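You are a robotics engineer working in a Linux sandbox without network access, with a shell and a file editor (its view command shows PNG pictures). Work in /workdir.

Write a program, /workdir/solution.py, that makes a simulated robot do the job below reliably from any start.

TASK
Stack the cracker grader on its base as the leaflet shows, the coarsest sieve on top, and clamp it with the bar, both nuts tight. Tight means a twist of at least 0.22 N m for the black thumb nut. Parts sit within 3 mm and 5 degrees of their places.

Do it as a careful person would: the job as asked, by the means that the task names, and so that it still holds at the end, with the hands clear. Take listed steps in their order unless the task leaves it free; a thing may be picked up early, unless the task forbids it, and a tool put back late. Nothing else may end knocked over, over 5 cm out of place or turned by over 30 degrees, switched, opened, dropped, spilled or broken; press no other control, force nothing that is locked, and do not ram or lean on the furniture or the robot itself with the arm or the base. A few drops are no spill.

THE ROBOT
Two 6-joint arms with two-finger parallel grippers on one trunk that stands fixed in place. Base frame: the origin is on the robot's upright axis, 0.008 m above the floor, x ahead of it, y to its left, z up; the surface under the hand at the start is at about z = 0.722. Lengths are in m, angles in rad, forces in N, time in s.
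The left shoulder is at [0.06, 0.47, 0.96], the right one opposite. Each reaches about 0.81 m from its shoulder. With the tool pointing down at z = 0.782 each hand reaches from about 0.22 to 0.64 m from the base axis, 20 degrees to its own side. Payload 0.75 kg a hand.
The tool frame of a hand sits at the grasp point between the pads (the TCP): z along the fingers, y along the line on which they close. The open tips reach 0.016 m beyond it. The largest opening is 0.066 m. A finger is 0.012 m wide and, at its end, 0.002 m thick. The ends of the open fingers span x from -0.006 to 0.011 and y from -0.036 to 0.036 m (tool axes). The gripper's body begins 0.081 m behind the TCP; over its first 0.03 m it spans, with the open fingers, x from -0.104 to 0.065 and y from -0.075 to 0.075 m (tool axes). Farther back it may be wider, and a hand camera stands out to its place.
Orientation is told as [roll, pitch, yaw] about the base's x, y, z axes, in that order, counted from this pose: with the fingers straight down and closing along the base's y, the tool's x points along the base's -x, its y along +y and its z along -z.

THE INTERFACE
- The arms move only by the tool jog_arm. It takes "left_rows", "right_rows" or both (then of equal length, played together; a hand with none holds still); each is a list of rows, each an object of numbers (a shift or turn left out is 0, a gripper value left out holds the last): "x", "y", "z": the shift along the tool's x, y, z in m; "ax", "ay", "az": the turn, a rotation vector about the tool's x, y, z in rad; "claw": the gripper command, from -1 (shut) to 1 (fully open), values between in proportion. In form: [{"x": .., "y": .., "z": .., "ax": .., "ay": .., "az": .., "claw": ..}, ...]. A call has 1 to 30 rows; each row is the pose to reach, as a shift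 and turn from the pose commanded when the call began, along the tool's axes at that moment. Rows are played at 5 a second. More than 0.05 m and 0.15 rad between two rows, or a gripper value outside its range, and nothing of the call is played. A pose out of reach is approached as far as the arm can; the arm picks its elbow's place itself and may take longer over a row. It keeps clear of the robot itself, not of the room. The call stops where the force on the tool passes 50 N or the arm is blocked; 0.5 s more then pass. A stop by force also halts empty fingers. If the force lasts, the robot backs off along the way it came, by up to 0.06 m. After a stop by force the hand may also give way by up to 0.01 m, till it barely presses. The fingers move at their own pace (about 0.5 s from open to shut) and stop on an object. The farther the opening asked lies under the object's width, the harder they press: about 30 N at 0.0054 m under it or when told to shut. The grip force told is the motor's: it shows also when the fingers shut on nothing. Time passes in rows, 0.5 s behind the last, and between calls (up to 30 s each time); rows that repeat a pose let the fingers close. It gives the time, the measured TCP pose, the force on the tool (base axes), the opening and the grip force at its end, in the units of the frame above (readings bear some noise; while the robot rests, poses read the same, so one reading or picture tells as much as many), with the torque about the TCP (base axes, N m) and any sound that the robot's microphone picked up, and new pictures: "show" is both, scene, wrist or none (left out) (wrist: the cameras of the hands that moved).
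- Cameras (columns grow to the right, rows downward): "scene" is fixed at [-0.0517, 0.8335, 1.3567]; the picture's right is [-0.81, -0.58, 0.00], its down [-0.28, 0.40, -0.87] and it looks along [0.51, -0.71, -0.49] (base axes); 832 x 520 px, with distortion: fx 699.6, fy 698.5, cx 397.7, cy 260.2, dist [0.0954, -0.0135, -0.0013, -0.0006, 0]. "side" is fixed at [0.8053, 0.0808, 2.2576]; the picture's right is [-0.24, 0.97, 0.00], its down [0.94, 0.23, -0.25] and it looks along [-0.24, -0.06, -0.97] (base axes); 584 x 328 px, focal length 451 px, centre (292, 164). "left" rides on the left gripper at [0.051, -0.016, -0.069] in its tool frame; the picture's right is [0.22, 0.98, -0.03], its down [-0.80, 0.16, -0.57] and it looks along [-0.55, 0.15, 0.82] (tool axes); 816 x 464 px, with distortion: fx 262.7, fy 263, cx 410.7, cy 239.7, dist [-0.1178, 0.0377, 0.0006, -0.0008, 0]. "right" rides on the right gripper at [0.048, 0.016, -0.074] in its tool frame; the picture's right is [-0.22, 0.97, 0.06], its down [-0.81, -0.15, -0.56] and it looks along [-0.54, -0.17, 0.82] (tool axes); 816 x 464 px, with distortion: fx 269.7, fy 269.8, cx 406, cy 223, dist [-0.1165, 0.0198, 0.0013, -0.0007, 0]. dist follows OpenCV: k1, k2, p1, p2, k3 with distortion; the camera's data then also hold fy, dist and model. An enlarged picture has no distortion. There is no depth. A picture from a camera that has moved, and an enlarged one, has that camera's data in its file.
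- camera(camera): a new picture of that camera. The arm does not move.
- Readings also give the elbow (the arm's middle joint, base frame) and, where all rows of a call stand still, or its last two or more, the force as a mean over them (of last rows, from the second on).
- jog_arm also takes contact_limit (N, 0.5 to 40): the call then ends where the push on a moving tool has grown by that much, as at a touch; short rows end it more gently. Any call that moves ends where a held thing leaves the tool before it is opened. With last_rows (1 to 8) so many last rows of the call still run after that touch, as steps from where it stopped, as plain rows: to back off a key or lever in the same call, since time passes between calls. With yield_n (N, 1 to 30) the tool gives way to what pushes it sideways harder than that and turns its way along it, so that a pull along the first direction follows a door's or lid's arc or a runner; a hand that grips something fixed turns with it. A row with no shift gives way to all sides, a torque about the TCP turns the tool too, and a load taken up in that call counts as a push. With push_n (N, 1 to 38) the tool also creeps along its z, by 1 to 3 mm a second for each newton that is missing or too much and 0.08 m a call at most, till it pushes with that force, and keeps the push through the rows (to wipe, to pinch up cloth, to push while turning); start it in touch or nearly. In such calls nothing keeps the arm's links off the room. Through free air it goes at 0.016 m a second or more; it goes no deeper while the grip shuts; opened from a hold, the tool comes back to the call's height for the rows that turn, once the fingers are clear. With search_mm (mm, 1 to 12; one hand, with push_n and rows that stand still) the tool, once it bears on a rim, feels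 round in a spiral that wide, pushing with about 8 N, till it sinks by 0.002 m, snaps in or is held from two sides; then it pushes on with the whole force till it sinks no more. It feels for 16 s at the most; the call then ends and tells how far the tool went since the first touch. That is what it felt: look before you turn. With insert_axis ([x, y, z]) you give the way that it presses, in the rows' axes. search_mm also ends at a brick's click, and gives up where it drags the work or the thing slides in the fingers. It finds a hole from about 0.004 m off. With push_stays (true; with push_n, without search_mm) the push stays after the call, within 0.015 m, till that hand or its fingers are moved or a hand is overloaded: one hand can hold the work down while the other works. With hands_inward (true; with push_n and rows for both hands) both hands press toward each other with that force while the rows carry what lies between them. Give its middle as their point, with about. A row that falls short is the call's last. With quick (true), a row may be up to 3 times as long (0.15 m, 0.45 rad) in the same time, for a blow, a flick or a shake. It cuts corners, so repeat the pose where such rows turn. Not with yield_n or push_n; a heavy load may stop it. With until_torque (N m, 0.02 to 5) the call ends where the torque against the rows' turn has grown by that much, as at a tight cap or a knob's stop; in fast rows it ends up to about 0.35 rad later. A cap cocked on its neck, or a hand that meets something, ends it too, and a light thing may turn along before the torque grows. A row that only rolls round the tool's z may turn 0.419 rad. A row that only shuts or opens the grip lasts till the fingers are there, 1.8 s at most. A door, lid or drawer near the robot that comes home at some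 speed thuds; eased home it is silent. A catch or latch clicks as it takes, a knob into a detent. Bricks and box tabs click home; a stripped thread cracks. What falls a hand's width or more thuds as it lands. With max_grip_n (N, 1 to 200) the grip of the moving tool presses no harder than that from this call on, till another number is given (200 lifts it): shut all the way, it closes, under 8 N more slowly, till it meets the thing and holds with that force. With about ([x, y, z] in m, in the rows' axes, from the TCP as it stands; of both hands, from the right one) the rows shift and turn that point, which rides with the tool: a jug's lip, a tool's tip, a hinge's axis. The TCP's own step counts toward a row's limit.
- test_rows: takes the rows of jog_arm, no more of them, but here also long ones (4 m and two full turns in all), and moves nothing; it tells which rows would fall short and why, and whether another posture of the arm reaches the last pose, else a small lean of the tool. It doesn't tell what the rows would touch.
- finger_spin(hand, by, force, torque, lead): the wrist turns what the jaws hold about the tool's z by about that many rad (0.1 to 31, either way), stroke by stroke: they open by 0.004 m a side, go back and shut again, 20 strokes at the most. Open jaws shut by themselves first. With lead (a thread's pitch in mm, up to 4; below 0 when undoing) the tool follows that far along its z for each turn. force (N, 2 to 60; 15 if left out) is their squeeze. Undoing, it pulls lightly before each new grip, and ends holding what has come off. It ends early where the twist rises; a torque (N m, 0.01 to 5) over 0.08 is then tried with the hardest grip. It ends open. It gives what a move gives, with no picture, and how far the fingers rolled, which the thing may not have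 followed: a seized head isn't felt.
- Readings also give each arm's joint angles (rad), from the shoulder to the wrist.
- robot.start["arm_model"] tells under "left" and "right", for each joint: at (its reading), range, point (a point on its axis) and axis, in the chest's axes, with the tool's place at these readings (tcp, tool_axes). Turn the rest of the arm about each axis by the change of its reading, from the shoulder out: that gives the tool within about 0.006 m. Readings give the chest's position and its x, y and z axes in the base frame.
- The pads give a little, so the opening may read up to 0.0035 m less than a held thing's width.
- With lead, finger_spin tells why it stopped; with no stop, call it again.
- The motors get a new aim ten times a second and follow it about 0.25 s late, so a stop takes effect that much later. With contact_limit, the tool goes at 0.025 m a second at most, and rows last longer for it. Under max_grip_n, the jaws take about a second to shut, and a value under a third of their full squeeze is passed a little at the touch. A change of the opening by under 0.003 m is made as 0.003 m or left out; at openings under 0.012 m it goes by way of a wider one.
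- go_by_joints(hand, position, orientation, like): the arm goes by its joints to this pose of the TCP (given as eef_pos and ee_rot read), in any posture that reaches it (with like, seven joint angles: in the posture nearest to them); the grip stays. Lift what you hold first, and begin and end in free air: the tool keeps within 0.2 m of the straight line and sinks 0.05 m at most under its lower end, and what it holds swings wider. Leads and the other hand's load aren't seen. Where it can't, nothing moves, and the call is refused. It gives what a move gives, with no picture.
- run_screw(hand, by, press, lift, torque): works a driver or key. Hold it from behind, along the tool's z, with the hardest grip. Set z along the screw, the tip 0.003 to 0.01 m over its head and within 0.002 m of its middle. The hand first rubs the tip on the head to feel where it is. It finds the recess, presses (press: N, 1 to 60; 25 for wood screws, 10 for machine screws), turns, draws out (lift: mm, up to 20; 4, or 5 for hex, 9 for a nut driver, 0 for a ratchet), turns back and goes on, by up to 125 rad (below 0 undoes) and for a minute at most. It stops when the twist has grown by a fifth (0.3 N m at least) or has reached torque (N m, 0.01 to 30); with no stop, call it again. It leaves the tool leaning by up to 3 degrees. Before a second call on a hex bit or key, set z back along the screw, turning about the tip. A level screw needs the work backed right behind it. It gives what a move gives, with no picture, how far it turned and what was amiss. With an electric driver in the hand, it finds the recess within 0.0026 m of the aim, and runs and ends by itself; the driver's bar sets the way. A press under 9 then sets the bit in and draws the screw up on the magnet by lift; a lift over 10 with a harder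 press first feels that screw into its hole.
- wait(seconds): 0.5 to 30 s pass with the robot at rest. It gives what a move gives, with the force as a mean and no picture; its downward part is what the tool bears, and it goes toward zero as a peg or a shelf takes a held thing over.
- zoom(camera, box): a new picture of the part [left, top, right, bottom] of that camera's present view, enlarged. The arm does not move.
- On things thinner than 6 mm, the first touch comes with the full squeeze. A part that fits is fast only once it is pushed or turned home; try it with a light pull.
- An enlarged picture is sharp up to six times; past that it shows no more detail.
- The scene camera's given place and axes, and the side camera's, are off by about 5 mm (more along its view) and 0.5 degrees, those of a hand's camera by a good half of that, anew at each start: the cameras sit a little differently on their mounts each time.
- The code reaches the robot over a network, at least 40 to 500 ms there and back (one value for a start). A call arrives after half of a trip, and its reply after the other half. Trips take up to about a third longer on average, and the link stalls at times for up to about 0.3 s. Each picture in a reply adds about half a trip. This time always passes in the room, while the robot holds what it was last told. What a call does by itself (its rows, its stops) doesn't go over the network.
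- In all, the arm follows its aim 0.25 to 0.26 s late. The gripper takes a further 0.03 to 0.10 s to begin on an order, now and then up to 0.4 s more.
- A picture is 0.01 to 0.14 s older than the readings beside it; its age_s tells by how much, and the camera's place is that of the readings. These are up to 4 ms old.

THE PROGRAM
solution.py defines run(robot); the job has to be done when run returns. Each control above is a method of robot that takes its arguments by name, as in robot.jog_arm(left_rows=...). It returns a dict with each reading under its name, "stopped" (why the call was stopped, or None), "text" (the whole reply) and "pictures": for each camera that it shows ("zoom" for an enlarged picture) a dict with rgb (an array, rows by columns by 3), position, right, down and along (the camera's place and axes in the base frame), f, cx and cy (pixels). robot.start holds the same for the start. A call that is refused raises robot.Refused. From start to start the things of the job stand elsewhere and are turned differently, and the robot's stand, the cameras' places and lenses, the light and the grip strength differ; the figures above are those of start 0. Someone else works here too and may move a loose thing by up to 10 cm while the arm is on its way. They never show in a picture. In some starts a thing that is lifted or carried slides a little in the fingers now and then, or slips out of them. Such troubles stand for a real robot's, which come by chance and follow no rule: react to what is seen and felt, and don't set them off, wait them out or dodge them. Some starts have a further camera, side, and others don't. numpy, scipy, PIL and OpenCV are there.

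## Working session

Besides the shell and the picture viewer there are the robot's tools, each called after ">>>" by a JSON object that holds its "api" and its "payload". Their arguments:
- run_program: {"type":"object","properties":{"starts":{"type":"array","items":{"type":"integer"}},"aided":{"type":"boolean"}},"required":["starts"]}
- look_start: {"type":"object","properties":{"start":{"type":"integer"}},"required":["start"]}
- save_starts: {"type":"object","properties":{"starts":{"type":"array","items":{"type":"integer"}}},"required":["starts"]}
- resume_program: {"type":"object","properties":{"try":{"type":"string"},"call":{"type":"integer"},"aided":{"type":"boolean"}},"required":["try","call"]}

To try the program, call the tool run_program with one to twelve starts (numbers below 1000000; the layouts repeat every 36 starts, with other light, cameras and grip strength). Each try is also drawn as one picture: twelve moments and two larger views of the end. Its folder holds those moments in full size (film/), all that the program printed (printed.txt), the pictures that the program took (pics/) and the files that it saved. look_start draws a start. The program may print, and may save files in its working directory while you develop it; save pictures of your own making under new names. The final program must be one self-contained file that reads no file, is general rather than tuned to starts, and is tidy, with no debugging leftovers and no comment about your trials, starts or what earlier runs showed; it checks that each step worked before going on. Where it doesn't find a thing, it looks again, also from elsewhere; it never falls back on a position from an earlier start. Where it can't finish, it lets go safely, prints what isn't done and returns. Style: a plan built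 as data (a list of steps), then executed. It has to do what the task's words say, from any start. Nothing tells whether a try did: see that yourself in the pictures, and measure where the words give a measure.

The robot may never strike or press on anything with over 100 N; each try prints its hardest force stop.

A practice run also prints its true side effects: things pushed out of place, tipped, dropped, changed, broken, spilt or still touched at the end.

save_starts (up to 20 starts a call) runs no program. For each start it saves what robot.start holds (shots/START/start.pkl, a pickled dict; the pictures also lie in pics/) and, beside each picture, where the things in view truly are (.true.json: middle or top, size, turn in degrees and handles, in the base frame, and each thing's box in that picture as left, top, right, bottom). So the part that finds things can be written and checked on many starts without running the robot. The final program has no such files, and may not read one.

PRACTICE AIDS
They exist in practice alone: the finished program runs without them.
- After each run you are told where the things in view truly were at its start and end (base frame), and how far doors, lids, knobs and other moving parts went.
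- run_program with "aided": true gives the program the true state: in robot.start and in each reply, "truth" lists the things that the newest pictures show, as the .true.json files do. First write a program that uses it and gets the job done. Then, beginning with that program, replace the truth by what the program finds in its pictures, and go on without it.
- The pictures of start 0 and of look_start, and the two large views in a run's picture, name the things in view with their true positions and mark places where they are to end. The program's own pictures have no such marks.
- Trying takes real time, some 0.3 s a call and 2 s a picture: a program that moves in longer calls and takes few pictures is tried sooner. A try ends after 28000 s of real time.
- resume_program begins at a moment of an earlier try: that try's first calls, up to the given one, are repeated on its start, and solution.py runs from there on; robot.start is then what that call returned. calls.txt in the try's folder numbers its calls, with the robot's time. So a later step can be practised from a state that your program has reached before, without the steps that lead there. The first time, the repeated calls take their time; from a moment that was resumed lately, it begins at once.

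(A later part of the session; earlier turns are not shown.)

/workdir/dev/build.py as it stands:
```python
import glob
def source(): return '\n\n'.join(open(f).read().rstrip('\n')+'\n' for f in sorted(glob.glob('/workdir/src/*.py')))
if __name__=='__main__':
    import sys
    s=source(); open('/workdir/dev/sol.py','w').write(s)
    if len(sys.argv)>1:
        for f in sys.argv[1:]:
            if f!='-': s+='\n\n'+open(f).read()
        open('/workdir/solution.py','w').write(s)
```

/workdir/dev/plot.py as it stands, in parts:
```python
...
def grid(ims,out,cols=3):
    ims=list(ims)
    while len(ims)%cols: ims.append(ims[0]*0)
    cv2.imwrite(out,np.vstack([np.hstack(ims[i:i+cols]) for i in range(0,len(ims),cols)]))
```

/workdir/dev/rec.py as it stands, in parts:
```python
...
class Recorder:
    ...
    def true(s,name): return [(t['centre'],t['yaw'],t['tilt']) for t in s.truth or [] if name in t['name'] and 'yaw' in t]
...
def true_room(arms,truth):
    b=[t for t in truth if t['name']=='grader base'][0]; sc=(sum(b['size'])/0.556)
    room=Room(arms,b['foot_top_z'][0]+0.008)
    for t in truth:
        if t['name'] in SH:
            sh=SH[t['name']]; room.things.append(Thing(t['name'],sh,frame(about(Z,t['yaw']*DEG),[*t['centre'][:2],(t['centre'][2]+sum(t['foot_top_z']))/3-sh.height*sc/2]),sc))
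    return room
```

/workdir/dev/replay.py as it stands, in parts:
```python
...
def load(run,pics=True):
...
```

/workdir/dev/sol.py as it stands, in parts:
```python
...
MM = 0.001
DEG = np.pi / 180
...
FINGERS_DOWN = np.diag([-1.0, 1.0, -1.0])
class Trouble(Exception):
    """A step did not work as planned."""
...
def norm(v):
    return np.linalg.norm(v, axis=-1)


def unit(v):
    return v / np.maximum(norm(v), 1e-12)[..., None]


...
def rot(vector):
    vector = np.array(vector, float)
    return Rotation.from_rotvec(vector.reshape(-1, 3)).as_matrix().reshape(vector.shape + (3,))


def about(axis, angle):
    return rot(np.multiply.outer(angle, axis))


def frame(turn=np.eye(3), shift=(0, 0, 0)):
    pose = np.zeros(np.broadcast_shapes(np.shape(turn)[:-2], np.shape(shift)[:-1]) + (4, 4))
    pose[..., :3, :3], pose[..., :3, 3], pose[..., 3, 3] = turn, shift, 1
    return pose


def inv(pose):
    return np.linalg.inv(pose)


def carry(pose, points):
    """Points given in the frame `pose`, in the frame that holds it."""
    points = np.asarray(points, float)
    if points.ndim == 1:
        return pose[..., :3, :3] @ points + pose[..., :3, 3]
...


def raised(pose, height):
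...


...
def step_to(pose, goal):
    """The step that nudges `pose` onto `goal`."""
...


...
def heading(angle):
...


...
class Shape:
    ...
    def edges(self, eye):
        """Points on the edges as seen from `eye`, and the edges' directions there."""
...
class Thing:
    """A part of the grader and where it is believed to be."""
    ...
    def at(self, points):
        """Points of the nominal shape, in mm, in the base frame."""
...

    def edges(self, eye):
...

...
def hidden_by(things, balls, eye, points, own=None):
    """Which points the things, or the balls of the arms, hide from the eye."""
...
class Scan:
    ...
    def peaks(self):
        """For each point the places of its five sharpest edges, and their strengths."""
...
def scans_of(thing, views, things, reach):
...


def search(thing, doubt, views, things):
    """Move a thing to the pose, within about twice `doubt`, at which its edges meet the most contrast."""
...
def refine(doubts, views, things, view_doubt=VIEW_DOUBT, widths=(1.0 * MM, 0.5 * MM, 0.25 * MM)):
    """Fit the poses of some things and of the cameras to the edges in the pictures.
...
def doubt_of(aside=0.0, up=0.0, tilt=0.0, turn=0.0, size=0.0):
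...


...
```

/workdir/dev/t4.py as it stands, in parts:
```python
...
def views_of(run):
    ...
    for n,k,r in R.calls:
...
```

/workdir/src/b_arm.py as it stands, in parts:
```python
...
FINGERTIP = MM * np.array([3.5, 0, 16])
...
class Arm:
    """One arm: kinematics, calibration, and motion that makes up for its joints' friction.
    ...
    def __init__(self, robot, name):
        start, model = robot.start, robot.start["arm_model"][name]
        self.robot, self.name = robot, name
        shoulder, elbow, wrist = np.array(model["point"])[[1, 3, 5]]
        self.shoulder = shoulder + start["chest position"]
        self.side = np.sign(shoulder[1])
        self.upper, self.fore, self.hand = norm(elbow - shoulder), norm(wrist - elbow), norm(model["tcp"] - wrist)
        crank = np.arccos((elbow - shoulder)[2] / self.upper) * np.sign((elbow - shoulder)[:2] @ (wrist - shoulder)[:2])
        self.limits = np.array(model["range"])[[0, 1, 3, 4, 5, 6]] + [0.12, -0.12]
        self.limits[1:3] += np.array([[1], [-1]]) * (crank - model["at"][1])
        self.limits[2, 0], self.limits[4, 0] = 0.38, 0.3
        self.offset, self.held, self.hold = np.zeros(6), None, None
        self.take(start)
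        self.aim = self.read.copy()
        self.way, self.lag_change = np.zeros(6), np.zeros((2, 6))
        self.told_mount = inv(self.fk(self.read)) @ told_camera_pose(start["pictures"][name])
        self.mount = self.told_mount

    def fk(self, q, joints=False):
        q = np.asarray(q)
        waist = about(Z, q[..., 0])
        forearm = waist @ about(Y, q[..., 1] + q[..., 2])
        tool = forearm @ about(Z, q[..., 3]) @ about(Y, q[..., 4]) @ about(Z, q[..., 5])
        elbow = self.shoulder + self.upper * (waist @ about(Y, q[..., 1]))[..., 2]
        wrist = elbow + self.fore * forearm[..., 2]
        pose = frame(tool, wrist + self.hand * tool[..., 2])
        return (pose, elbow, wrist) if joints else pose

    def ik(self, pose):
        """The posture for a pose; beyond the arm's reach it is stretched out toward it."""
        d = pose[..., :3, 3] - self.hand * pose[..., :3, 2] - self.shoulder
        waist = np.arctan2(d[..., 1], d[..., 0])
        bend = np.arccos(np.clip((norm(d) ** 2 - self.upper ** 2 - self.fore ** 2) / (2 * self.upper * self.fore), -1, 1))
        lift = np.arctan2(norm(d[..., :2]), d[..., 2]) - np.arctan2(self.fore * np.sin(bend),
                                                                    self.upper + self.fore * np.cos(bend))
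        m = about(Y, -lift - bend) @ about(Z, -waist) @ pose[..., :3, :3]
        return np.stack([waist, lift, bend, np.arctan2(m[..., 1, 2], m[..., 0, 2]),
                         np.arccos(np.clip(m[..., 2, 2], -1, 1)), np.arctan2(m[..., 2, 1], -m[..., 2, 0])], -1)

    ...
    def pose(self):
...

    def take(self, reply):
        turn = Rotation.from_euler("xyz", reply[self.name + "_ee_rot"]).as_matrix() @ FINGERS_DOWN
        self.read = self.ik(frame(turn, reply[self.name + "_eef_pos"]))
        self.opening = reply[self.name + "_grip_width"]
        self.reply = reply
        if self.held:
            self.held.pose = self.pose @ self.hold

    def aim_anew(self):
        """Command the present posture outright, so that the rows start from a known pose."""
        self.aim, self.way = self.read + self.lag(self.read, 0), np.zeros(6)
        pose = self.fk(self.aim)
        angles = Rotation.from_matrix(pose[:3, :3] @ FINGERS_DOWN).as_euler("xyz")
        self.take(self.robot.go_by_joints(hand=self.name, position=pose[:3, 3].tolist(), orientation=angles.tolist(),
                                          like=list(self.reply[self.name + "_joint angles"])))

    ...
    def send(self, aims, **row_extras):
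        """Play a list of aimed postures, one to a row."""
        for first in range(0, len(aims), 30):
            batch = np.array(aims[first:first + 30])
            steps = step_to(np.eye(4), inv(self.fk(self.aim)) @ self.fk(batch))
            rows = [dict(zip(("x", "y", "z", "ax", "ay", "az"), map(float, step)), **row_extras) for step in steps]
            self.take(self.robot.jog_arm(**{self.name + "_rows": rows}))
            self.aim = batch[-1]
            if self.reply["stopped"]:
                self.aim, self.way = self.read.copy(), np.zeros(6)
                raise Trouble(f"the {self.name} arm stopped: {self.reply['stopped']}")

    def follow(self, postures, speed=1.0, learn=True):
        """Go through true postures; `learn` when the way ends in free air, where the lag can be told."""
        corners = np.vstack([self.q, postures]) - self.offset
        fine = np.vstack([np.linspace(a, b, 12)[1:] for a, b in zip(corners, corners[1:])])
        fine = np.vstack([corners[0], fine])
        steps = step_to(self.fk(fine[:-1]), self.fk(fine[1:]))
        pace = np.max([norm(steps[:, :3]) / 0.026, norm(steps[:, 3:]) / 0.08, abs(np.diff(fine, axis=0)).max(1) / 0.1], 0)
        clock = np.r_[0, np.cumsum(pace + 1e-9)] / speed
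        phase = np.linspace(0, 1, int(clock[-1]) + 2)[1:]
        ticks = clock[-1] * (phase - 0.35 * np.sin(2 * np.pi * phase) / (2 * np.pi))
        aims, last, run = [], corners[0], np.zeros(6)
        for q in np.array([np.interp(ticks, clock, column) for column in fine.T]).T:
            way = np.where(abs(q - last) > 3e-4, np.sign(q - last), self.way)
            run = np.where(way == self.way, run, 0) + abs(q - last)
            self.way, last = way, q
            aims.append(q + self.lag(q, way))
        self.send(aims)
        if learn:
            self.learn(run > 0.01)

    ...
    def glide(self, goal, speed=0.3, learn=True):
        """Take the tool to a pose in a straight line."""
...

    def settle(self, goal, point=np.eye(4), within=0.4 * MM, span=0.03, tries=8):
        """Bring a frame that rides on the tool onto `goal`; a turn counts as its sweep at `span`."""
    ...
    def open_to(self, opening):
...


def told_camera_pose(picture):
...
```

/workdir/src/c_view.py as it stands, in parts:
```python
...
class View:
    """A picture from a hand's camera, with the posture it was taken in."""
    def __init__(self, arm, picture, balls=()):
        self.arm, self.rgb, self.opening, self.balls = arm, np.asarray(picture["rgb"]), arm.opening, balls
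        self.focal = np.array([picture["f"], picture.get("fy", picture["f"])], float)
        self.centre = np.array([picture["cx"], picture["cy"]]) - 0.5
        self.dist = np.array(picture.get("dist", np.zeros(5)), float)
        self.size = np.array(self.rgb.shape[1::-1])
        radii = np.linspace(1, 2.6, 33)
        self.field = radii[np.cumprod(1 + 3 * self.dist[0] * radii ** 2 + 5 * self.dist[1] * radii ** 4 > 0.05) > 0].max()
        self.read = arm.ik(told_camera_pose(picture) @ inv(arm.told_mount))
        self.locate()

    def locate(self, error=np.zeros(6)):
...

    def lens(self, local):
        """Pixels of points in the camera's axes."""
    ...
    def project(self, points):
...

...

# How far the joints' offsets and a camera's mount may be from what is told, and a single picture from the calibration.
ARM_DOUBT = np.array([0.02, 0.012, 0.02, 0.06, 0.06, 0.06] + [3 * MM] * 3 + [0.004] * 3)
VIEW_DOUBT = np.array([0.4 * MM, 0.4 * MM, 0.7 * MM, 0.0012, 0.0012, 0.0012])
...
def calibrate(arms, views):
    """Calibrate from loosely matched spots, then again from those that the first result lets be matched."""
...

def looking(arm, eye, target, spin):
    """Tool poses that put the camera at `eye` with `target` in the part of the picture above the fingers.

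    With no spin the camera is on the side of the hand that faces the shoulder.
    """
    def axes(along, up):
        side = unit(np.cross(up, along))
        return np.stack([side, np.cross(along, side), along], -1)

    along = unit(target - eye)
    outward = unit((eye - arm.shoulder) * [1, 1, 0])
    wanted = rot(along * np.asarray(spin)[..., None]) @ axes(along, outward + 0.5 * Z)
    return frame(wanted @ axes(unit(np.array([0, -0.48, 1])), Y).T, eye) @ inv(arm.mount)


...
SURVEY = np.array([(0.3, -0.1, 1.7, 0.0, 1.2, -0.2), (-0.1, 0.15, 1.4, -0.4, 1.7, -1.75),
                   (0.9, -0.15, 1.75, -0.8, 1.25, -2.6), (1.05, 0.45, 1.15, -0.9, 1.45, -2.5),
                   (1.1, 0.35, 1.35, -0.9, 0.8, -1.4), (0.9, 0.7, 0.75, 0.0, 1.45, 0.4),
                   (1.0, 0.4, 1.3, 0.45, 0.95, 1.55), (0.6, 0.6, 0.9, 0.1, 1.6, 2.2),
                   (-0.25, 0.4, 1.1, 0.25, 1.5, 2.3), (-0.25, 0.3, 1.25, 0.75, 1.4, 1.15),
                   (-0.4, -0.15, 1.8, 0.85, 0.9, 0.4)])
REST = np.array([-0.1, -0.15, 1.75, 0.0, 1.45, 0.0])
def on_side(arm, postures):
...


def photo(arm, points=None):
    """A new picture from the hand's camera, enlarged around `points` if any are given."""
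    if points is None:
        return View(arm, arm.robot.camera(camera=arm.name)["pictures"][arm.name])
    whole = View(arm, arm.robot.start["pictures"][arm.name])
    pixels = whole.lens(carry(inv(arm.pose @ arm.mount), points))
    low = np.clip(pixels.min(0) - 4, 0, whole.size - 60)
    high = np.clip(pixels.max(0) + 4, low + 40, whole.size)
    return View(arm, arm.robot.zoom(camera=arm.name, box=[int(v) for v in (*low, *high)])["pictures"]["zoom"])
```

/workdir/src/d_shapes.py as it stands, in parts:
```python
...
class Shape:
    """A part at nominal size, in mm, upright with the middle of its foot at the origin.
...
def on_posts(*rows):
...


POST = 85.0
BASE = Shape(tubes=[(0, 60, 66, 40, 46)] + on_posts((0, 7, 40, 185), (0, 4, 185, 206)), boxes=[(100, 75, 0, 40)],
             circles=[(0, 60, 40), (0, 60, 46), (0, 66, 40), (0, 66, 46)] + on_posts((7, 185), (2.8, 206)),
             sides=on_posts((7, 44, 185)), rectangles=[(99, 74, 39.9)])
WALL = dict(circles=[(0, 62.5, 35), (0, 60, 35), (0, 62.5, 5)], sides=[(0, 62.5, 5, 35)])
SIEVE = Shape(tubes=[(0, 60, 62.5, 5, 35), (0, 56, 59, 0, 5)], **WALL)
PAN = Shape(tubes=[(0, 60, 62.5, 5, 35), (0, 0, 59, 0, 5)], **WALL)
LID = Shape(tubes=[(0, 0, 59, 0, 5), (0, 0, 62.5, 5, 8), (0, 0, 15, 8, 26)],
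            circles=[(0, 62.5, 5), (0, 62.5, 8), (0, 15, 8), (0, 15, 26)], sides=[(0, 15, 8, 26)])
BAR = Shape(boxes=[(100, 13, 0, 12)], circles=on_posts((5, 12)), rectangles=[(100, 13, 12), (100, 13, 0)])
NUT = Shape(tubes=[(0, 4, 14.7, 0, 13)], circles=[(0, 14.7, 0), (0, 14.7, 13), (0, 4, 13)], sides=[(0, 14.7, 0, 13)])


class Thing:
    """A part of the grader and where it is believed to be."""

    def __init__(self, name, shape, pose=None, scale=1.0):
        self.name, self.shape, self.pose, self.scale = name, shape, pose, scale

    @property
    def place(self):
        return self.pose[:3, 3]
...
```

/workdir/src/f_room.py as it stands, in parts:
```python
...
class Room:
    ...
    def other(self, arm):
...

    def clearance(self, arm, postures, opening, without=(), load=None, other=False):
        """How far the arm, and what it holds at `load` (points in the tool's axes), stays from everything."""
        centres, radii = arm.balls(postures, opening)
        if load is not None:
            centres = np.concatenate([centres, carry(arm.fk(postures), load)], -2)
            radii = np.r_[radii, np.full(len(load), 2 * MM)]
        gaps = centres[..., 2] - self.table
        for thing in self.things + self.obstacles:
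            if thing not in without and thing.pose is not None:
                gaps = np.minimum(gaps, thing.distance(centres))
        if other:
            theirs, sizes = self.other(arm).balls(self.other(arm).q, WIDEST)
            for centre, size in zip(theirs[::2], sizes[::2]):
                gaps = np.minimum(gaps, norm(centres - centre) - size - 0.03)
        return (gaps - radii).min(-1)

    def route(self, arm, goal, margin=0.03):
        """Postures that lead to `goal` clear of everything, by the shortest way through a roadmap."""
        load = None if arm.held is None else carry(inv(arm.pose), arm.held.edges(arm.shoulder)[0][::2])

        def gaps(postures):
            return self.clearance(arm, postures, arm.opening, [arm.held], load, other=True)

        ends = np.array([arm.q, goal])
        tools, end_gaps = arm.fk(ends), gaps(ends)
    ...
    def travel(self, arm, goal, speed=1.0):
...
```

```bash
cd /workdir && python3 - <<'E'
p='/workdir/src/b_arm.py'; s=open(p).read()
s=s.replace('''        self.shoulder = shoulder + start["chest position"]
''','''        self.told_shoulder = shoulder + start["chest position"]
        self.set_stand(np.eye(4))
''')
s=s.replace('''    def fk(self, q, joints=False):
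        q = np.asarray(q)
        waist = about(Z, q[..., 0])''','''    def set_stand(self, stand):
        """`stand` is the frame of the robot's readings in the frame of the work, in which the table is level."""
        self.stand, self.shoulder = stand, carry(stand, self.told_shoulder)

    def fk(self, q, joints=False):
        q = np.asarray(q)
        waist = self.stand[:3, :3] @ about(Z, q[..., 0])''')
s=s.replace('''        d = pose[..., :3, 3] - self.hand * pose[..., :3, 2] - self.shoulder
''','''        pose = inv(self.stand) @ pose
        d = pose[..., :3, 3] - self.hand * pose[..., :3, 2] - self.told_shoulder
''')
s=s.replace('self.read = self.ik(frame(turn, reply','self.read = self.ik(self.stand @ frame(turn, reply')
s=s.replace('        pose = self.fk(self.aim)\n','        pose = inv(self.stand) @ self.fk(self.aim)\n')
s=s.replace('''        """Play a list of aimed postures, one to a row."""
''','''        """Play a list of aimed postures, each in as few rows as it needs."""
        aims = np.vstack([self.aim, aims])
        steps = step_to(self.fk(aims[:-1]), self.fk(aims[1:]))
        counts = np.maximum(norm(steps[:, :3]) / 0.045, norm(steps[:, 3:]) / 0.135).astype(int)
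        aims = np.vstack([np.linspace(a, b, count + 2)[1:] for a, b, count in zip(aims, aims[1:], counts)])
''')
s=s.replace('''                self.aim, self.way = self.read.copy(), np.zeros(6)
                raise Trouble(f"the {self.name} arm stopped: {self.reply['stopped']}")''','''                why = self.reply["stopped"]
                self.aim_anew()
                raise Trouble(f"the {self.name} arm stopped: {why}")''')
open(p,'w').write(s)
p='/workdir/src/c_view.py'; s=open(p).read()
s=s.replace('arm.ik(told_camera_pose(picture)','arm.ik(arm.stand @ told_camera_pose(picture)')
s=s.replace('''def looking(arm''','''def level(arms, views, spots):
    """Turn the frame of the work so that the table is level, and give the height of the boards on it."""
    middle = np.array([0.45, 0, 0.73])
    near = spots[np.all(abs(spots - middle) < [0.4, 0.9, 0.04], 1)] - middle
    planes = grid(*[np.arange(-0.025, 0.026, 0.0025)] * 2, np.arange(-0.025, 0.025, MM))
    basis = np.c_[near[:, :2], np.ones(len(near))]
    heights = (near[:, 2] - planes @ basis.T).astype(np.float32)
    plane = planes[sum(np.sqrt(np.sum(abs(heights - top) < 1.5 * MM, 1)) for top in (0, BOARD)).argmax()]
    for _ in range(5):
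        miss = near[:, 2] - basis @ plane
        miss -= BOARD * (miss > BOARD / 2)
        weight = np.exp(-(miss / (2 * MM)) ** 2)
        plane = plane + np.linalg.lstsq(basis * weight[:, None], miss * weight, rcond=None)[0]
    for arm in arms:
        arm.set_stand(frame(rot([-plane[1], plane[0], 0]), middle) @ frame(shift=-middle) @ arm.stand)
    for view in views:
        view.locate()
    return middle[2] + plane[2] + BOARD


def looking(arm''').replace('''# How far the joints' offsets''','''BOARD = 8 * MM
# How far the joints' offsets''')
open(p,'w').write(s)
E
python3 dev/build.py; cat dev/plot.py; cat > dev/t7.py <<'E'
from t4 import *
for run in('009_start36','008'):
    R,arms,views=views_of(run)
    if len(views)>30: views=views[:11]+views[37:48]
    spots,d=calibrate(arms,views); z=level(arms,views,spots); print(z,step_to(np.eye(4),arms[0].stand)*1000)
    S=carry(arms[0].stand,spots); print(np.histogram((S[:,2]-z)*1000,np.arange(-14.5,8))[0])
    room=true_room(arms,R.start['truth'])
    for t in room.things:
        p=t.pose;d=doubt_of(.003,.003,0,0 if t.shape.round else .02)
        search(t,d,views,room.things);refine({t:d+doubt_of(tilt=.02)},views,room.things)
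        print(t.name,step_to(p,t.pose)*1000,round(t.match,2))
E
python3 dev/t7.py
```

```text
import cv2,numpy as np
def plot(series,w=420,h=300,title='',eq=False,line=True):
    im=np.full((h,w,3),255,np.uint8); X=np.concatenate([s[0] for s in series]);Y=np.concatenate([s[1] for s in series])
    x0,x1,y0,y1=np.nanmin(X),np.nanmax(X),np.nanmin(Y),np.nanmax(Y)
    if x1==x0:x1+=1
    if y1==y0:y1+=1
    f=lambda x,y:np.c_[40+(np.asarray(x)-x0)/(x1-x0)*(w-50),h-20-(np.asarray(y)-y0)/(y1-y0)*(h-45)].astype(np.int32)
    for lo,hi,ax in((x0,x1,0),(y0,y1,1)):
        st=10**np.floor(np.log10((hi-lo)/3)); st*= 1 if (hi-lo)/st<8 else 2 if (hi-lo)/st<16 else 5
        for v in np.arange(np.ceil(lo/st),hi/st)*st:
            a,b=(f([v,v],[y0,y1]) if ax==0 else f([x0,x1],[v,v]))
            cv2.line(im,tuple(map(int,a)),tuple(map(int,b)),(220,220,220)); cv2.putText(im,f'{v:g}',(int(a[0])-8,h-5) if ax==0 else (2,int(a[1])+4),0,.35,(0,0,0))
    for s,c in zip(series,[(200,0,0),(0,140,0),(0,0,220),(0,160,200),(200,0,200),(0,0,0)]*9):
        p=f(*s)
        if line: cv2.polylines(im,[p],False,c,1,cv2.LINE_AA)
        for u in p: cv2.circle(im,tuple(map(int,u)),2,c,-1)
    cv2.putText(im,title,(40,14),0,.45,(0,0,0)); return im
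def grid(ims,out,cols=3):
    ims=list(ims)
    while len(ims)%cols: ims.append(ims[0]*0)
    cv2.imwrite(out,np.vstack([np.hstack(ims[i:i+cols]) for i in range(0,len(ims),cols)]))
0.7385050297743819 [-14.43  -9.72   9.16 -13.4   19.89   0.  ]
[ 3  2  2  3  4  9 12  5  4  4  3  1  1  2  8  3  0  2  2  3  1 10]
grader base [-1.45  3.43  3.21 -9.22 11.61  6.56] 0.85
crumb pan [-7.19  4.59 -2.38  7.99 26.98  0.  ] 0.95
medium sieve [ 0.68  4.64  1.79  6.62 45.62 -0.  ] 0.96
fine sieve [ -0.1    3.67   1.07 -12.81  44.48   0.  ] 0.91
coarse sieve [ -6.7    2.27  -3.   -19.07  45.14   0.  ] 0.89
grader lid [-5.09  2.82 -1.04 -1.5  22.93  0.  ] 0.96
clamp bar [  0.94   1.46   4.93 -13.62  20.91   9.34] 0.92
black thumb nut [  0.22   2.25   3.96 -13.54  -3.6    0.  ] 0.94
black thumb nut [ 1.73  2.91  4.49 14.27 -3.54 -0.  ] 0.94
0.7379824438012226 [ -7.82 -15.25   5.04 -20.96  10.74   0.  ]
[ 1  2  1  2  1  7  9  1  1  6  7  7  3  3  9 10  2  3  2  1  1  0]
grader base [ -0.7    3.03   2.93 -16.56   2.38   9.41] 0.87
crumb pan [-6.18  4.67 -4.05 -3.7  12.05 -0.  ] 0.96
medium sieve [  1.93   4.01   5.09 -19.96  47.84  -0.  ] 0.97
fine sieve [  0.8    3.62   3.55 -17.92  35.1    0.  ] 0.94
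coarse sieve [ -5.84   2.16  -6.19 -24.94  28.95  -0.  ] 0.9
grader lid [-4.3   2.61 -2.8  -8.52 14.97  0.  ] 0.97
clamp bar [  1.94   1.26   6.43 -24.8   19.31   9.27] 0.96
black thumb nut [  1.18   2.28   4.9  -12.43  -4.26   0.  ] 0.94
black thumb nut [ 2.71  2.87  6.89 17.06 -6.55  0.  ] 0.95
```

```bash
cd /workdir && python3 - <<'E'
p='/workdir/src/c_view.py'; s=open(p).read()
a=s.index('def level('); b=s.index('def looking(')
s=(s[:a]+s[b:]).replace('BOARD = 8 * MM\n','')
open(p,'w').write(s)
p='/workdir/src/d_shapes.py'; s=open(p).read()
a=s.index('POST = 85.0'); b=s.index('class Thing')
s=s[:a]+'''POST = 85.0
BASE = Shape(tubes=[(0, 59.5, 67, 40, 46)] + on_posts((0, 7, 40, 182), (0, 4, 182, 206)), boxes=[(100, 75, 0, 40)],
             circles=[(0, 59.5, 40), (0, 59.9, 46), (0, 67.5, 40), (0, 67.1, 46)] + on_posts((7, 182), (2.8, 206)),
             sides=on_posts((7, 44, 182)), rectangles=[(99, 74, 39.9)])
WALL = dict(circles=[(0, 62.2, 34.7), (0, 59.8, 34.7), (0, 62.3, 5)], sides=[(0, 62.5, 5, 35)])
SIEVE = Shape(tubes=[(0, 59.7, 62.3, 5, 34.8), (0, 56, 59, 0, 5)], **WALL)
PAN = Shape(tubes=[(0, 59.7, 62.3, 5, 34.8), (0, 0, 59, 0, 5)], **WALL)
LID = Shape(tubes=[(0, 0, 59, 0, 5), (0, 0, 62.3, 5, 8.8), (0, 0, 15, 8, 25.8)],
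            circles=[(0, 62.3, 5.3), (0, 62.2, 8.7), (0, 15, 9), (0, 14.7, 25.7)], sides=[(0, 15, 9, 26)])
BAR = Shape(boxes=[(100, 13, 0, 12)], circles=on_posts((5, 12)), rectangles=[(100, 13, 12), (100, 13, 0)])
NUT = Shape(tubes=[(0, 4.3, 14.7, 0, 13)], circles=[(0, 14.7, 0), (0, 14.7, 13), (0, 4.3, 13)], sides=[(0, 14.7, 0, 13)])


'''+s[b:]
open(p,'w').write(s)
E
cat >> dev/rec.py <<'E'
import types as _types
class _P(_pk.Pickler):
    def persistent_id(s,o):
        if isinstance(o,Recorder) or type(o).__name__=='Replay': return 'robot'
        if isinstance(o,type) and globals().get(o.__name__) is o and o.__name__ not in('Rotation',): return o.__name__
        if isinstance(o,Shape):
            for k,v in globals().items():
                if v is o and k.isupper(): return k
def save(o,f): _P(open(f,'wb')).dump(o)
def restore(f,robot):
    class U(_pk.Unpickler):
        def persistent_load(s,i): return robot if i=='robot' else globals()[i]
    return U(open(f,'rb')).load()
E
cat > dev/exp.py <<'E'
@harness
def run(robot):
    robot=Recorder(robot)
    arms=[Arm(robot,h) for h in('left','right')]; views=[]
    room=true_room(arms,robot.start['truth'])
    for a in arms: a.aim_anew(); a.follow([a.q+[0,-0.15,0.0,0,0.1,0],on_side(a,REST)])
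    for a in arms:
        for q in on_side(a,SURVEY): a.follow([q],1.3); a.send([a.aim]); views.append(photo(a))
        a.follow([on_side(a,REST)],1.3)
    calibrate(arms,views)
    for rep in range(2):
      P=[];Q=[]
      for t in room.things:
        p=t.pose;d=doubt_of(.003,.003,0,0 if t.shape.round else .02)
        search(t,d,views,room.things);refine({t:d},views,room.things)
        print(t.name,step_to(p,t.pose)*1000,round(t.match,2)); P.append(p[:3,3]);Q.append(t.place); t.pose=p
      M,s=cv2.estimateAffine3D(np.array(Q[1:]),np.array(P[1:]),force_rotation=True); T=frame(M[:,:3],np.mean(P[1:],0)-M[:,:3]@np.mean(Q[1:],0))
      for a in arms: a.set_stand(T@a.stand)
      for v in views: v.locate()
      print(step_to(np.eye(4),a.stand)*1000,s)
    save(room,'end.pkl'); print(robot.n)
E
python3 dev/build.py dev/rec.py dev/exp.py
```

```text
(no output)
```

>>> {"api": "run_program", "payload": {"starts": [0], "aided": true}}

```text
start 0: the program ran to its end; ended at 111 s after 72 calls; force stops 0; side effects: none; picture: runs/010_start0/film.png
truly, at the start (base frame, m): grader base middle [0.515, 0.011, 0.819], turned -88.0 degrees; crumb pan middle [0.645, 0.369, 0.746], turned 26.0 degrees; medium sieve middle [0.663, -0.345, 0.746], turned -64.0 degrees; fine sieve middle [0.576, -0.206, 0.746], turned 24.0 degrees; coarse sieve middle [0.446, 0.375, 0.746], turned -43.0 degrees; grader lid middle [0.492, 0.241, 0.742], turned 132.0 degrees; clamp bar middle [0.423, -0.293, 0.735], turned 115.0 degrees; black thumb nut middle [0.466, -0.213, 0.735], turned 38.0 degrees; black thumb nut middle [0.509, -0.338, 0.735], turned -80.0 degrees; grader parts board middle [0.531, -0.286, 0.725], turned -79.0 degrees
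truly, at the end (base frame, m): grader base middle [0.515, 0.011, 0.819], turned -88.0 degrees; crumb pan middle [0.645, 0.369, 0.746], turned 26.0 degrees; medium sieve middle [0.663, -0.345, 0.746], turned -64.0 degrees; fine sieve middle [0.576, -0.206, 0.746], turned 24.0 degrees; coarse sieve middle [0.446, 0.375, 0.746], turned -43.0 degrees; grader lid middle [0.492, 0.241, 0.742], turned 132.0 degrees; clamp bar middle [0.423, -0.293, 0.735], turned 115.0 degrees; black thumb nut middle [0.466, -0.213, 0.735], turned 38.0 degrees; black thumb nut middle [0.509, -0.338, 0.735], turned -80.0 degrees; brown mailer left front ear middle [0.423, -0.58, 0.723], turned to -0.0 degrees (shut 90.0, open 0.0); brown mailer left inner wall middle [0.518, -0.531, 0.723], turned to 0.0 degrees (shut 90.0, open 0.0); brown mailer left wall top middle [0.514, -0.56, 0.723], turned to 0.0 degrees (shut 90.0, open 0.0); brown mailer left outer wall middle [0.51, -0.589, 0.723], turned to 0.0 degrees (shut 90.0, open 0.0); brown mailer front wall middle [0.406, -0.701, 0.723], turned to 0.0 degrees (shut 90.0, open 0.0); brown mailer middle [0.493, -0.713, 0.723], turned -98.0 degrees; grader parts board middle [0.544, 0.318, 0.725], turned -90.0 degrees
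truly, parts that move: brown mailer left front ear turns from 90 (shut) to 0 (open) degrees: -0 at the start, -0 to -0 on the way, -0 at the end; brown mailer left inner wall turns from 90 (shut) to 0 (open) degrees: 0 at the start, 0 to 0 on the way, 0 at the end; brown mailer left wall top turns from 90 (shut) to 0 (open) degrees: 0 at the start, 0 to 0 on the way, 0 at the end; brown mailer left outer wall turns from 90 (shut) to 0 (open) degrees: 0 at the start, 0 to 0 on the way, 0 at the end; brown mailer front wall turns from 90 (shut) to 0 (open) degrees: 0 at the start, 0 to 0 on the way, 0 at the end; brown mailer left back ear turns from 90 (shut) to 0 (open) degrees: 0 at the start, 0 to 0 on the way, 0 at the end
```

```bash
cd /workdir && cat runs/010*/log.txt; tail -1 runs/010*/calls.txt
```

```text
grader base [-0.45  3.59  2.7   0.    0.   10.98] 0.85
crumb pan [-6.72  4.61  5.97  0.    0.    0.  ] 0.95
medium sieve [ 3.61  4.34 -0.31  0.    0.    0.  ] 0.97
fine sieve [1.72 4.16 0.73 0.   0.   0.  ] 0.94
coarse sieve [-5.76  2.53  2.23  0.    0.    0.  ] 0.9
grader lid [-4.53  2.91  2.56  0.    0.    0.  ] 0.98
clamp bar [ 2.47  1.75 -0.59  0.    0.    9.72] 0.96
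black thumb nut [ 1.65  2.69 -0.34  0.    0.    0.  ] 0.94
black thumb nut [ 3.24  2.78 -0.38  0.    0.    0.  ] 0.94
[ -5.47  -0.8    3.31  -6.32   9.15 -13.26] 0.9995100454414932
grader base [ 1.5   1.13  1.02  0.    0.   -3.74] 0.85
crumb pan [-0.26  0.1   1.05  0.    0.    0.  ] 0.95
medium sieve [ 0.56 -0.54 -0.99  0.    0.    0.  ] 0.96
fine sieve [0.44 0.47 0.17 0.   0.   0.  ] 0.93
coarse sieve [ 0.67  0.64 -0.75  0.    0.    0.  ] 0.89
grader lid [ 0.04  0.33 -0.34  0.    0.    0.  ] 0.98
clamp bar [-0.12 -0.04  0.66  0.    0.   -3.66] 0.96
black thumb nut [0.12 0.32 0.02 0.   0.   0.  ] 0.94
black thumb nut [ 0.06 -0.17  0.34  0.    0.    0.  ] 0.94
[ -5.6   -1.     3.24  -6.35   9.07 -13.18] 0.9993256891203923
72
real time 92.13686084747314 cpu 15.223049942
72 111.2 s jog_arm
```

```bash
cd /workdir && cat >> src/f_room.py <<'E'

    def vantage(self, arm, points, distance, elevation, own=None, unlike=()):
        """A free posture from which the camera sees the points well, and not along the lines of sight `unlike`."""
        middle = points.mean(0)
        bearing, rise, reach = grid(np.arange(0, 360, 15) * DEG, np.clip(elevation + np.array([-0.2, 0, 0.2, 0.45]), -0.3, 1.5),
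                                    distance * np.array([1, 1.3, 1.7, 2.3])).T
        lines = heading(bearing) * np.cos(rise)[:, None] + Z * np.sin(rise)[:, None]
        eyes = middle + reach[:, None] * lines
        postures = arm.ik(looking(arm, eyes[:, None], middle, np.arange(-180, 180, 30) * DEG))
        costs = 0.04 * norm(postures - arm.q) + (abs(rise - elevation) + np.log(reach / distance))[:, None]
        for line in unlike:
            costs += 1.5 * (lines @ unit(line))[:, None] ** 4
        usable = (arm.slack(postures) > 0.05) & (abs(postures[..., 3]) < 1.6)
        usable[usable] = self.clearance(arm, postures[usable], arm.opening, other=True) > 0.03
        costs[~usable] = np.inf
        balls = [self.other(arm).balls(self.other(arm).q, self.other(arm).opening)]
        best, choice = np.inf, None
        for index in np.argsort(costs.min(1)):
            if costs[index].min() >= best:
                break
            cost = costs[index].min() + 2.5 * hidden_by(self.things, balls, eyes[index], points, own).mean()
            if cost < best:
                best, choice = cost, postures[index, costs[index].argmin()]
        if choice is None:
            raise Trouble(f"the {arm.name} hand has no place to look from")
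        return choice

    def photo(self, arm, points=None):
        """A new picture from the hand's camera, enlarged around `points` if any are given."""
        balls = [self.other(arm).balls(self.other(arm).q, self.other(arm).opening)]
        if points is None:
            return View(arm, arm.robot.camera(camera=arm.name)["pictures"][arm.name], balls)
        whole = View(arm, arm.robot.start["pictures"][arm.name])
        pixels = whole.lens(carry(inv(arm.pose @ arm.mount), points))
        low = np.clip(pixels.min(0) - 4, 0, whole.size - 60)
        high = np.clip(pixels.max(0) + 4, low + 40, whole.size)
        return View(arm, arm.robot.zoom(camera=arm.name, box=[int(v) for v in (*low, *high)])["pictures"]["zoom"], balls)
E
python3 - <<'E'
p='/workdir/src/c_view.py'; s=open(p).read()
s=s[:s.index('def photo(')].rstrip()+'\n'
open(p,'w').write(s)
p='/workdir/src/b_arm.py'; s=open(p).read()
s=s.replace('''        self.send(aims)
        if learn''','''        self.send(aims + aims[-1:])
        if learn''')
open(p,'w').write(s)
E
cat > src/g_grip.py <<'E'
# ---------------------------------------------------------------- choosing grips

# Where the fingertips take each shape (mm, closing along its y), and how far they open before.
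HANDLES = {PAN: ((0, 61, 17), 0.03), SIEVE: ((0, 61, 17), 0.03), LID: ((0, 0, 12), 0.052),
           BAR: ((0, 0, 2.5), 0.046), NUT: ((0, 0, 3), 0.05)}
LEANS = np.arange(-45, 46, 7.5) * DEG


def grips_on(thing):
    """The tool's poses in the thing's frame for every lean and either way round, and those leans."""
    lean, flip = grid(LEANS, (0, np.pi)).T
    tips = MM * (thing.scale * np.array(HANDLES[thing.shape][0]) + np.outer(5 * abs(np.sin(lean)), Z))
    return frame(about(Y, lean) @ about(Z, flip) @ FINGERS_DOWN, tips) @ frame(shift=-FINGERTIP), lean


def alike(thing, pose):
    """The poses in which a thing looks the same as in this one."""
    return pose @ frame(about(Z, np.arange(0, 360, 10 if thing.shape.round else 180) * DEG))


def efforts(room, arm, thing, pose, height):
    """How awkward each grip is at each alike pose, when it is reached from `height` above; inf where it cannot be done."""
    tools = alike(thing, pose) @ grips_on(thing)[0][:, None]
    postures = arm.ik(raised(tools, np.linspace(0, height, int(height / 0.025) + 2)[:, None, None]))
    slack = arm.slack(postures).min(0)
    usable = (slack > 0) & (np.ptp(postures, axis=0).max(-1) < 1)
    gaps = np.zeros(slack.shape)
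    gaps[usable] = room.clearance(arm, postures[:, usable], HANDLES[thing.shape][1], [thing], fingertips=False).min(0)
    effort = 2 * np.maximum(0.5 - slack, 0) ** 2 + 0.15 * abs(postures[0, ..., 3]) + 3 * np.maximum(1 - gaps / 0.02, 0) ** 2
    return np.where(gaps > MM, effort, np.inf)
E
python3 - <<'E'
p='/workdir/src/f_room.py'; s=open(p).read()
s=s.replace('load=None, other=False):','load=None, other=False, fingertips=True):').replace('''        return (gaps - radii).min(-1)''','''        return (gaps - radii + (not fingertips) * np.maximum(0.018 - 1.6 * radii, 0)).min(-1)''')
open(p,'w').write(s)
E
cat > dev/tools.py <<'E'
def pts(t,pad=0.008): 
    p=t.edges(t.place+[0.3,0,0.3])[0]; return p+pad*unit(p-p.mean(0))
def draw(v,ths,allth=None,crop=False,gamma=0.8):
    im=((v.rgb[...,::-1]/255.)**gamma*255).astype(np.uint8).copy();U=[]
    for t in ths:
        for sc in scans_of(t,[v],list(allth or ths),0.002):
            pl,stg=sc.peaks(); good=(stg*np.exp(-.5*(pl/np.hypot(.00025,.8*sc.pixel))**2)).max(1)>0.25
            U.append((v.project(sc.points),good))
    k=1;o=np.zeros(2)
    if crop and U:
        A=np.vstack([u for u,_ in U]);c=(A.min(0)+A.max(0))/2;k=min(4,*(v.size/(np.ptp(A,axis=0)+30)));o=v.size/2-k*c
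        im=cv2.warpAffine(im,np.array([[k,0,o[0]],[0,k,o[1]]]),tuple(map(int,v.size)),flags=cv2.INTER_CUBIC)
    for us,good in U:
        for u,g in zip(us*k+o,good): cv2.circle(im,tuple(int(x*16) for x in u),22,(0,255,0) if g else (255,0,255),-1,cv2.LINE_AA,4)
    return im
def state(a,tag='',name=None):
    r=a.reply; print(a.robot.n,tag,a.name,'tip',carry(a.pose,FINGERTIP)*1000,'lag',(a.aim-a.read)*1000,'open',round(a.opening*1000,1),'grip',r[a.name+'_gripper_force'],'F',r[a.name+'_force'],'T',r[a.name+'_torque'],a.robot.true(name) if name else '')
def plan(room,a,t,seat,h):
    G,lean=grips_on(t); e0=efforts(room,a,t,t.pose,0.04); e1=efforts(room,a,t,seat,h)
    c=e0.min(1)+e1.min(1)+1.5*lean**2; g=c.argmin(); print('plan',t.name,a.name,c[g],lean[g]/DEG,g%2,e0[g].min(),e1[g].min())
    return c[g],G[g],alike(t,t.pose)[e0[g].argmin()],alike(t,seat)[e1[g].argmin()]
def fit(room,t,views,d,tag,vd=VIEW_DOUBT*0):
    p=t.pose; search(t,d,views,room.things); refine({t:d},views,room.things,vd); print('fit',tag,t.name,step_to(p,t.pose)*1000,round(t.match,2),round(t.shown,2),t.doubt*1000)
    for i,v in enumerate(views): cv2.imwrite(f'd{v.arm.robot.n:03d}_{tag}{i}.png',draw(v,[t],room.things))
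def pick(room,a,t,G):
    a.open_to(HANDLES[t.shape][1]); room.travel(a,a.ik(raised(t.pose@G,0.04)))
    fit(room,t,[room.photo(a,pts(t) if t.shape is NUT else None)],doubt_of(.003,.0015,0,0 if t.shape.round else .02),'pre')
    print('settle',a.settle(raised(t.pose@G,0.03),within=.001)); a.glide(t.pose@G); print('settle',a.settle(t.pose@G,within=.0007)); state(a,'at',t.name)
    a.open_to(0); state(a,'shut',t.name); a.send([a.aim]*3); state(a,'shut',t.name)
    a.held,a.hold=t,inv(a.pose)@t.pose
    a.glide(raised(a.pose,0.03)); v=room.photo(a,pts(t) if t.shape is NUT else None); state(a,'up',t.name)
    fit(room,t,[v],doubt_of(.002,.003,0.05,0 if t.shape.round else .02),'held')
E
cat > dev/exp.py <<'E'
@harness
def run(robot):
    st=_pk.load(open('/workdir/runs/010_start0/rec.pkl','rb'))
    robot=Recorder(robot,st); room=restore('/workdir/runs/010_start0/end.pkl',robot); L,R=room.arms; N={t.name.split()[0] if 'sieve' in t.name else t.name.split()[-1]:t for t in room.things}
    room.obstacles.append(Thing('wall',Shape(boxes=[(200,300,0,1020)]),frame(shift=(0.92,0,0))))
    t=N['pan'];b=N['base']; seat=frame(b.pose[:3,:3],b.at([0,0,40]))
    c,G,t.pose,seat=plan(room,L,t,seat,0.05)
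    pick(room,L,t,G)
    room.travel(L,L.ik(raised(seat@inv(L.hold),0.04))); print(L.settle(raised(seat,.04),L.hold))
    fit(room,t,[room.photo(L)],doubt_of(.002,.003,0.05),'held'); state(L,'over','pan')
    room.travel(R,room.vantage(R,pts(t),0.2,0.0,t))
    v=room.photo(R,pts(t,.02)); fit(room,t,[v],doubt_of(.002,.003,0.05),'side')
    d=unit(np.cross(v.pose[:3,3]-t.place,Z))
    V=[v]+[room.photo(R,t.place+s*.056*d+Z*z+grid(*[(-.005,.005)]*3)) for s,z in((1,.004),(-1,.004),(1,.03),(-1,.03))]
    save(V,'views.pkl')
    save(room,'end.pkl'); print(robot.n)
E
python3 dev/build.py dev/rec.py dev/tools.py dev/exp.py
```

```text
(no output)
```

>>> {"api": "resume_program", "payload": {"try": "010_start0", "call": 72, "aided": true}}

```text
start 0: the program ran to its end; ended at 134 s after 18 calls; force stops 0; side effects: grader pan is still touched; picture: runs/011_start0/film.png
truly, at the start (base frame, m): grader base middle [0.515, 0.011, 0.819], turned -88.0 degrees; crumb pan middle [0.645, 0.369, 0.746], turned 26.0 degrees; medium sieve middle [0.663, -0.345, 0.746], turned -64.0 degrees; fine sieve middle [0.576, -0.206, 0.746], turned 24.0 degrees; coarse sieve middle [0.446, 0.375, 0.746], turned -43.0 degrees; grader lid middle [0.492, 0.241, 0.742], turned 132.0 degrees; clamp bar middle [0.423, -0.293, 0.735], turned 115.0 degrees; black thumb nut middle [0.466, -0.213, 0.735], turned 38.0 degrees; black thumb nut middle [0.509, -0.338, 0.735], turned -80.0 degrees; grader parts board middle [0.531, -0.286, 0.725], turned -79.0 degrees
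truly, at the end (base frame, m): grader base middle [0.515, 0.011, 0.819], turned -88.0 degrees; crumb pan middle [0.643, 0.371, 0.774], turned 27.0 degrees; medium sieve middle [0.663, -0.345, 0.746], turned -64.0 degrees; fine sieve middle [0.576, -0.206, 0.746], turned 24.0 degrees; coarse sieve middle [0.446, 0.375, 0.746], turned -43.0 degrees; grader lid middle [0.492, 0.241, 0.742], turned 132.0 degrees; clamp bar middle [0.423, -0.293, 0.735], turned 115.0 degrees; black thumb nut middle [0.466, -0.213, 0.735], turned 38.0 degrees; black thumb nut middle [0.509, -0.338, 0.735], turned -80.0 degrees; grader parts board middle [0.544, 0.318, 0.725], turned -90.0 degrees; brown mailer left front ear middle [0.423, -0.58, 0.723], turned to -0.0 degrees (shut 90.0, open 0.0); brown mailer left inner wall middle [0.518, -0.531, 0.723], turned to 0.0 degrees (shut 90.0, open 0.0); brown mailer left wall top middle [0.514, -0.56, 0.723], turned to 0.0 degrees (shut 90.0, open 0.0); brown mailer left outer wall middle [0.51, -0.589, 0.723], turned to 0.0 degrees (shut 90.0, open 0.0); brown mailer front wall middle [0.406, -0.701, 0.723], turned to 0.0 degrees (shut 90.0, open 0.0); brown mailer middle [0.493, -0.713, 0.723], turned -98.0 degrees
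truly, parts that move: brown mailer left front ear turns from 90 (shut) to 0 (open) degrees: -0 at the start, -0 to -0 on the way, -0 at the end; brown mailer left inner wall turns from 90 (shut) to 0 (open) degrees: 0 at the start, 0 to 0 on the way, 0 at the end; brown mailer left wall top turns from 90 (shut) to 0 (open) degrees: 0 at the start, 0 to 0 on the way, 0 at the end; brown mailer left outer wall turns from 90 (shut) to 0 (open) degrees: 0 at the start, 0 to 0 on the way, 0 at the end; brown mailer front wall turns from 90 (shut) to 0 (open) degrees: 0 at the start, 0 to 0 on the way, 0 at the end; brown mailer left back ear turns from 90 (shut) to 0 (open) degrees: 0 at the start, 0 to 0 on the way, 0 at the end
EXC
```

```bash
cd /workdir && cat runs/011*/log.txt; tail -1 runs/011*/calls.txt; ls runs/011*/ runs/011*/pics/*.png
```

```text
plan crumb pan left 0.4772209745240681 14.999999999999998 0 0.1053974215043043 0.2690151738417496
fit pre crumb pan [ 0.45 -1.09 -0.89  0.    0.    0.  ] 0.93 0.46 [0.13 0.12 0.2  0.   0.   0.   0.  ]
settle 0.0008828041670064892
settle 0.0007178731990190125
14 at left tip [605.09 326.72 745.61] lag [  0.91  -9.67 -14.08   0.4    2.89  -6.53] open 30.0 grip 0.0 F [-16.8, 3.4, 2.7] T [-0.08, -0.35, 0.06] [([0.645, 0.369, 0.746], 26.0, 0)]
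15 shut left tip [604.8  326.61 745.62] lag [  0.92  -9.15 -15.11   1.55   2.81  -3.59] open 1.9 grip 29.7 F [-16.1, 2.8, 2.4] T [0.01, -0.34, -0.01] [([0.645, 0.368, 0.746], 26.0, 0)]
16 shut left tip [604.8  326.61 745.62] lag [  0.92  -9.15 -15.11   1.55   2.81  -3.59] open 1.9 grip 30.2 F [-15.8, 3.3, 2.3] T [0.07, -0.37, -0.02] [([0.645, 0.368, 0.746], 26.0, 0)]
18 up left tip [603.67 328.78 773.66] lag [  3.03 -49.01 -14.25  -1.56   1.45  -0.73] open 1.9 grip 29.6 F [-0.1, 0.4, -7.8] T [-0.12, -0.35, 0.07] [([0.643, 0.371, 0.774], 27.0, 0)]
fit held crumb pan [-0.55 -0.38 -0.04 -4.64  3.6   0.04] 0.95 0.3 [ 0.29  0.22  0.49 13.03  9.17  0.    0.  ]
Traceback (most recent call last):
  File "solution.py", line 915, in run
    try: f(robot)
         ~^^^^^^^
  File "solution.py", line 985, in run
    room.travel(L,L.ik(raised(seat@inv(L.hold),0.04))); print(L.settle(raised(seat,.04),L.hold))
    ~~~~~~~~~~~^^^^^^^^^^^^^^^^^^^^^^^^^^^^^^^^^^^^^^^
  File "solution.py", line 818, in travel
    arm.follow(self.route(arm, goal), speed)
               ~~~~~~~~~~^^^^^^^^^^^
  File "solution.py", line 815, in route
    raise Trouble(f"there is no free way for the {arm.name} arm")
<run_path>.Trouble: there is no free way for the left arm
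real time 19.2376446723938 cpu 3.575317722
90 133.7 s camera
runs/011_start0/pics/096_left.png
runs/011_start0/pics/112_left.png

runs/011_start0/:
calls.txt
d004_pre0.png
d018_held0.png
film
film.png
log.txt
pics
printed.txt
rec.pkl
solution.py
```

```bash
cd /workdir && python3 - <<'E'
p='/workdir/src/f_room.py'; s=open(p).read()
a=s.index('    def route('); b=s.index('    def vantage(')
s=s[:a]+'''    def travel(self, arm, goal):
        """Go to a posture by a short way that keeps well clear of everything, slowly where it is narrow."""
        load = None if arm.held is None else carry(inv(arm.pose), arm.held.edges(arm.shoulder)[0][::3])

        def gaps(postures):
            return self.clearance(arm, postures, arm.opening, [arm.held], load, other=True)

        ends = np.array([arm.q, goal])
        tools, end_gaps = arm.fk(ends), gaps(ends)

        def risks(postures):
            away = np.array([norm(step_to(tool, arm.fk(postures)) * [1, 1, 1, 0.1, 0.1, 0.1]) for tool in tools])
            least = np.minimum(8 * MM, np.min(end_gaps[:, None] - 1.5 * MM + 0.05 * away, 0))
            gap = gaps(postures)
            return np.where(gap > least, 1 + 8 * np.maximum(1 - gap / 0.035, 0) ** 2, np.inf)

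        random = np.random.default_rng(0)
        shifts = np.vstack([np.outer([0.02, 0.045, 0.08, 0.12, 0.17, 0.23], Z), 0.11 * heading(np.arange(16) * np.pi / 8)])
        mixed = ends[0] + random.uniform(-0.1, 1.1, (120, 1)) * (ends[1] - ends[0]) + [0, -0.15, 0.05, 0, 0, 0]
        mixed += random.normal(size=mixed.shape) * [0.2, 0.25, 0.25, 0.1, 0.2, 0.2] * random.uniform(0.2, 1.3, (120, 1))
        nodes = np.vstack([arm.ik(frame(shift=shifts) @ tool) for tool in tools] + [mixed])
        nodes = np.vstack([ends, nodes[(arm.slack(nodes) > 0) & np.isfinite(risks(nodes))]])
        costs = norm((nodes[:, None] - nodes) * [1, 1, 0.7, 0.4, 0.4, 0.2]) + 0.03

        def stretch(a, b):
            return np.linspace(nodes[a], nodes[b], int(norm((nodes[a] - nodes[b]) * [1, 1, 1, 0.5, 0.5, 0.25]) / 0.02) + 2)[1:]

        checked = set()
        while True:
            lengths, before = dijkstra(costs, indices=0, return_predecessors=True)
            if np.isinf(lengths[1]):
                raise Trouble(f"there is no free way for the {arm.name} arm")
            path = [1]
            while path[0]:
                path.insert(0, before[path[0]])
            legs = list(zip(path, path[1:]))
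            if checked.issuperset(legs):
                break
            for leg in set(legs) - checked:
                costs[leg] *= 0.6 * risks(stretch(*leg)).mean()
                checked.add(leg)
        way = np.vstack([stretch(*leg) for leg in legs])
        arm.follow(way, np.clip(ndimage.minimum_filter1d(gaps(way), 5) / 0.035, 0.25, 1.0 if arm.held else 1.3))

'''+s[b:]
open(p,'w').write(s)
p='/workdir/src/b_arm.py'; s=open(p).read()
s=s.replace("clock = np.r_[0, np.cumsum(pace + 1e-9)] / speed","clock = np.r_[0, np.cumsum(pace / np.repeat(speed * np.ones(len(corners) - 1), 11) + 1e-9)]")
open(p,'w').write(s)
E
python3 dev/build.py dev/rec.py dev/tools.py dev/exp.py
```

```text
(no output)
```

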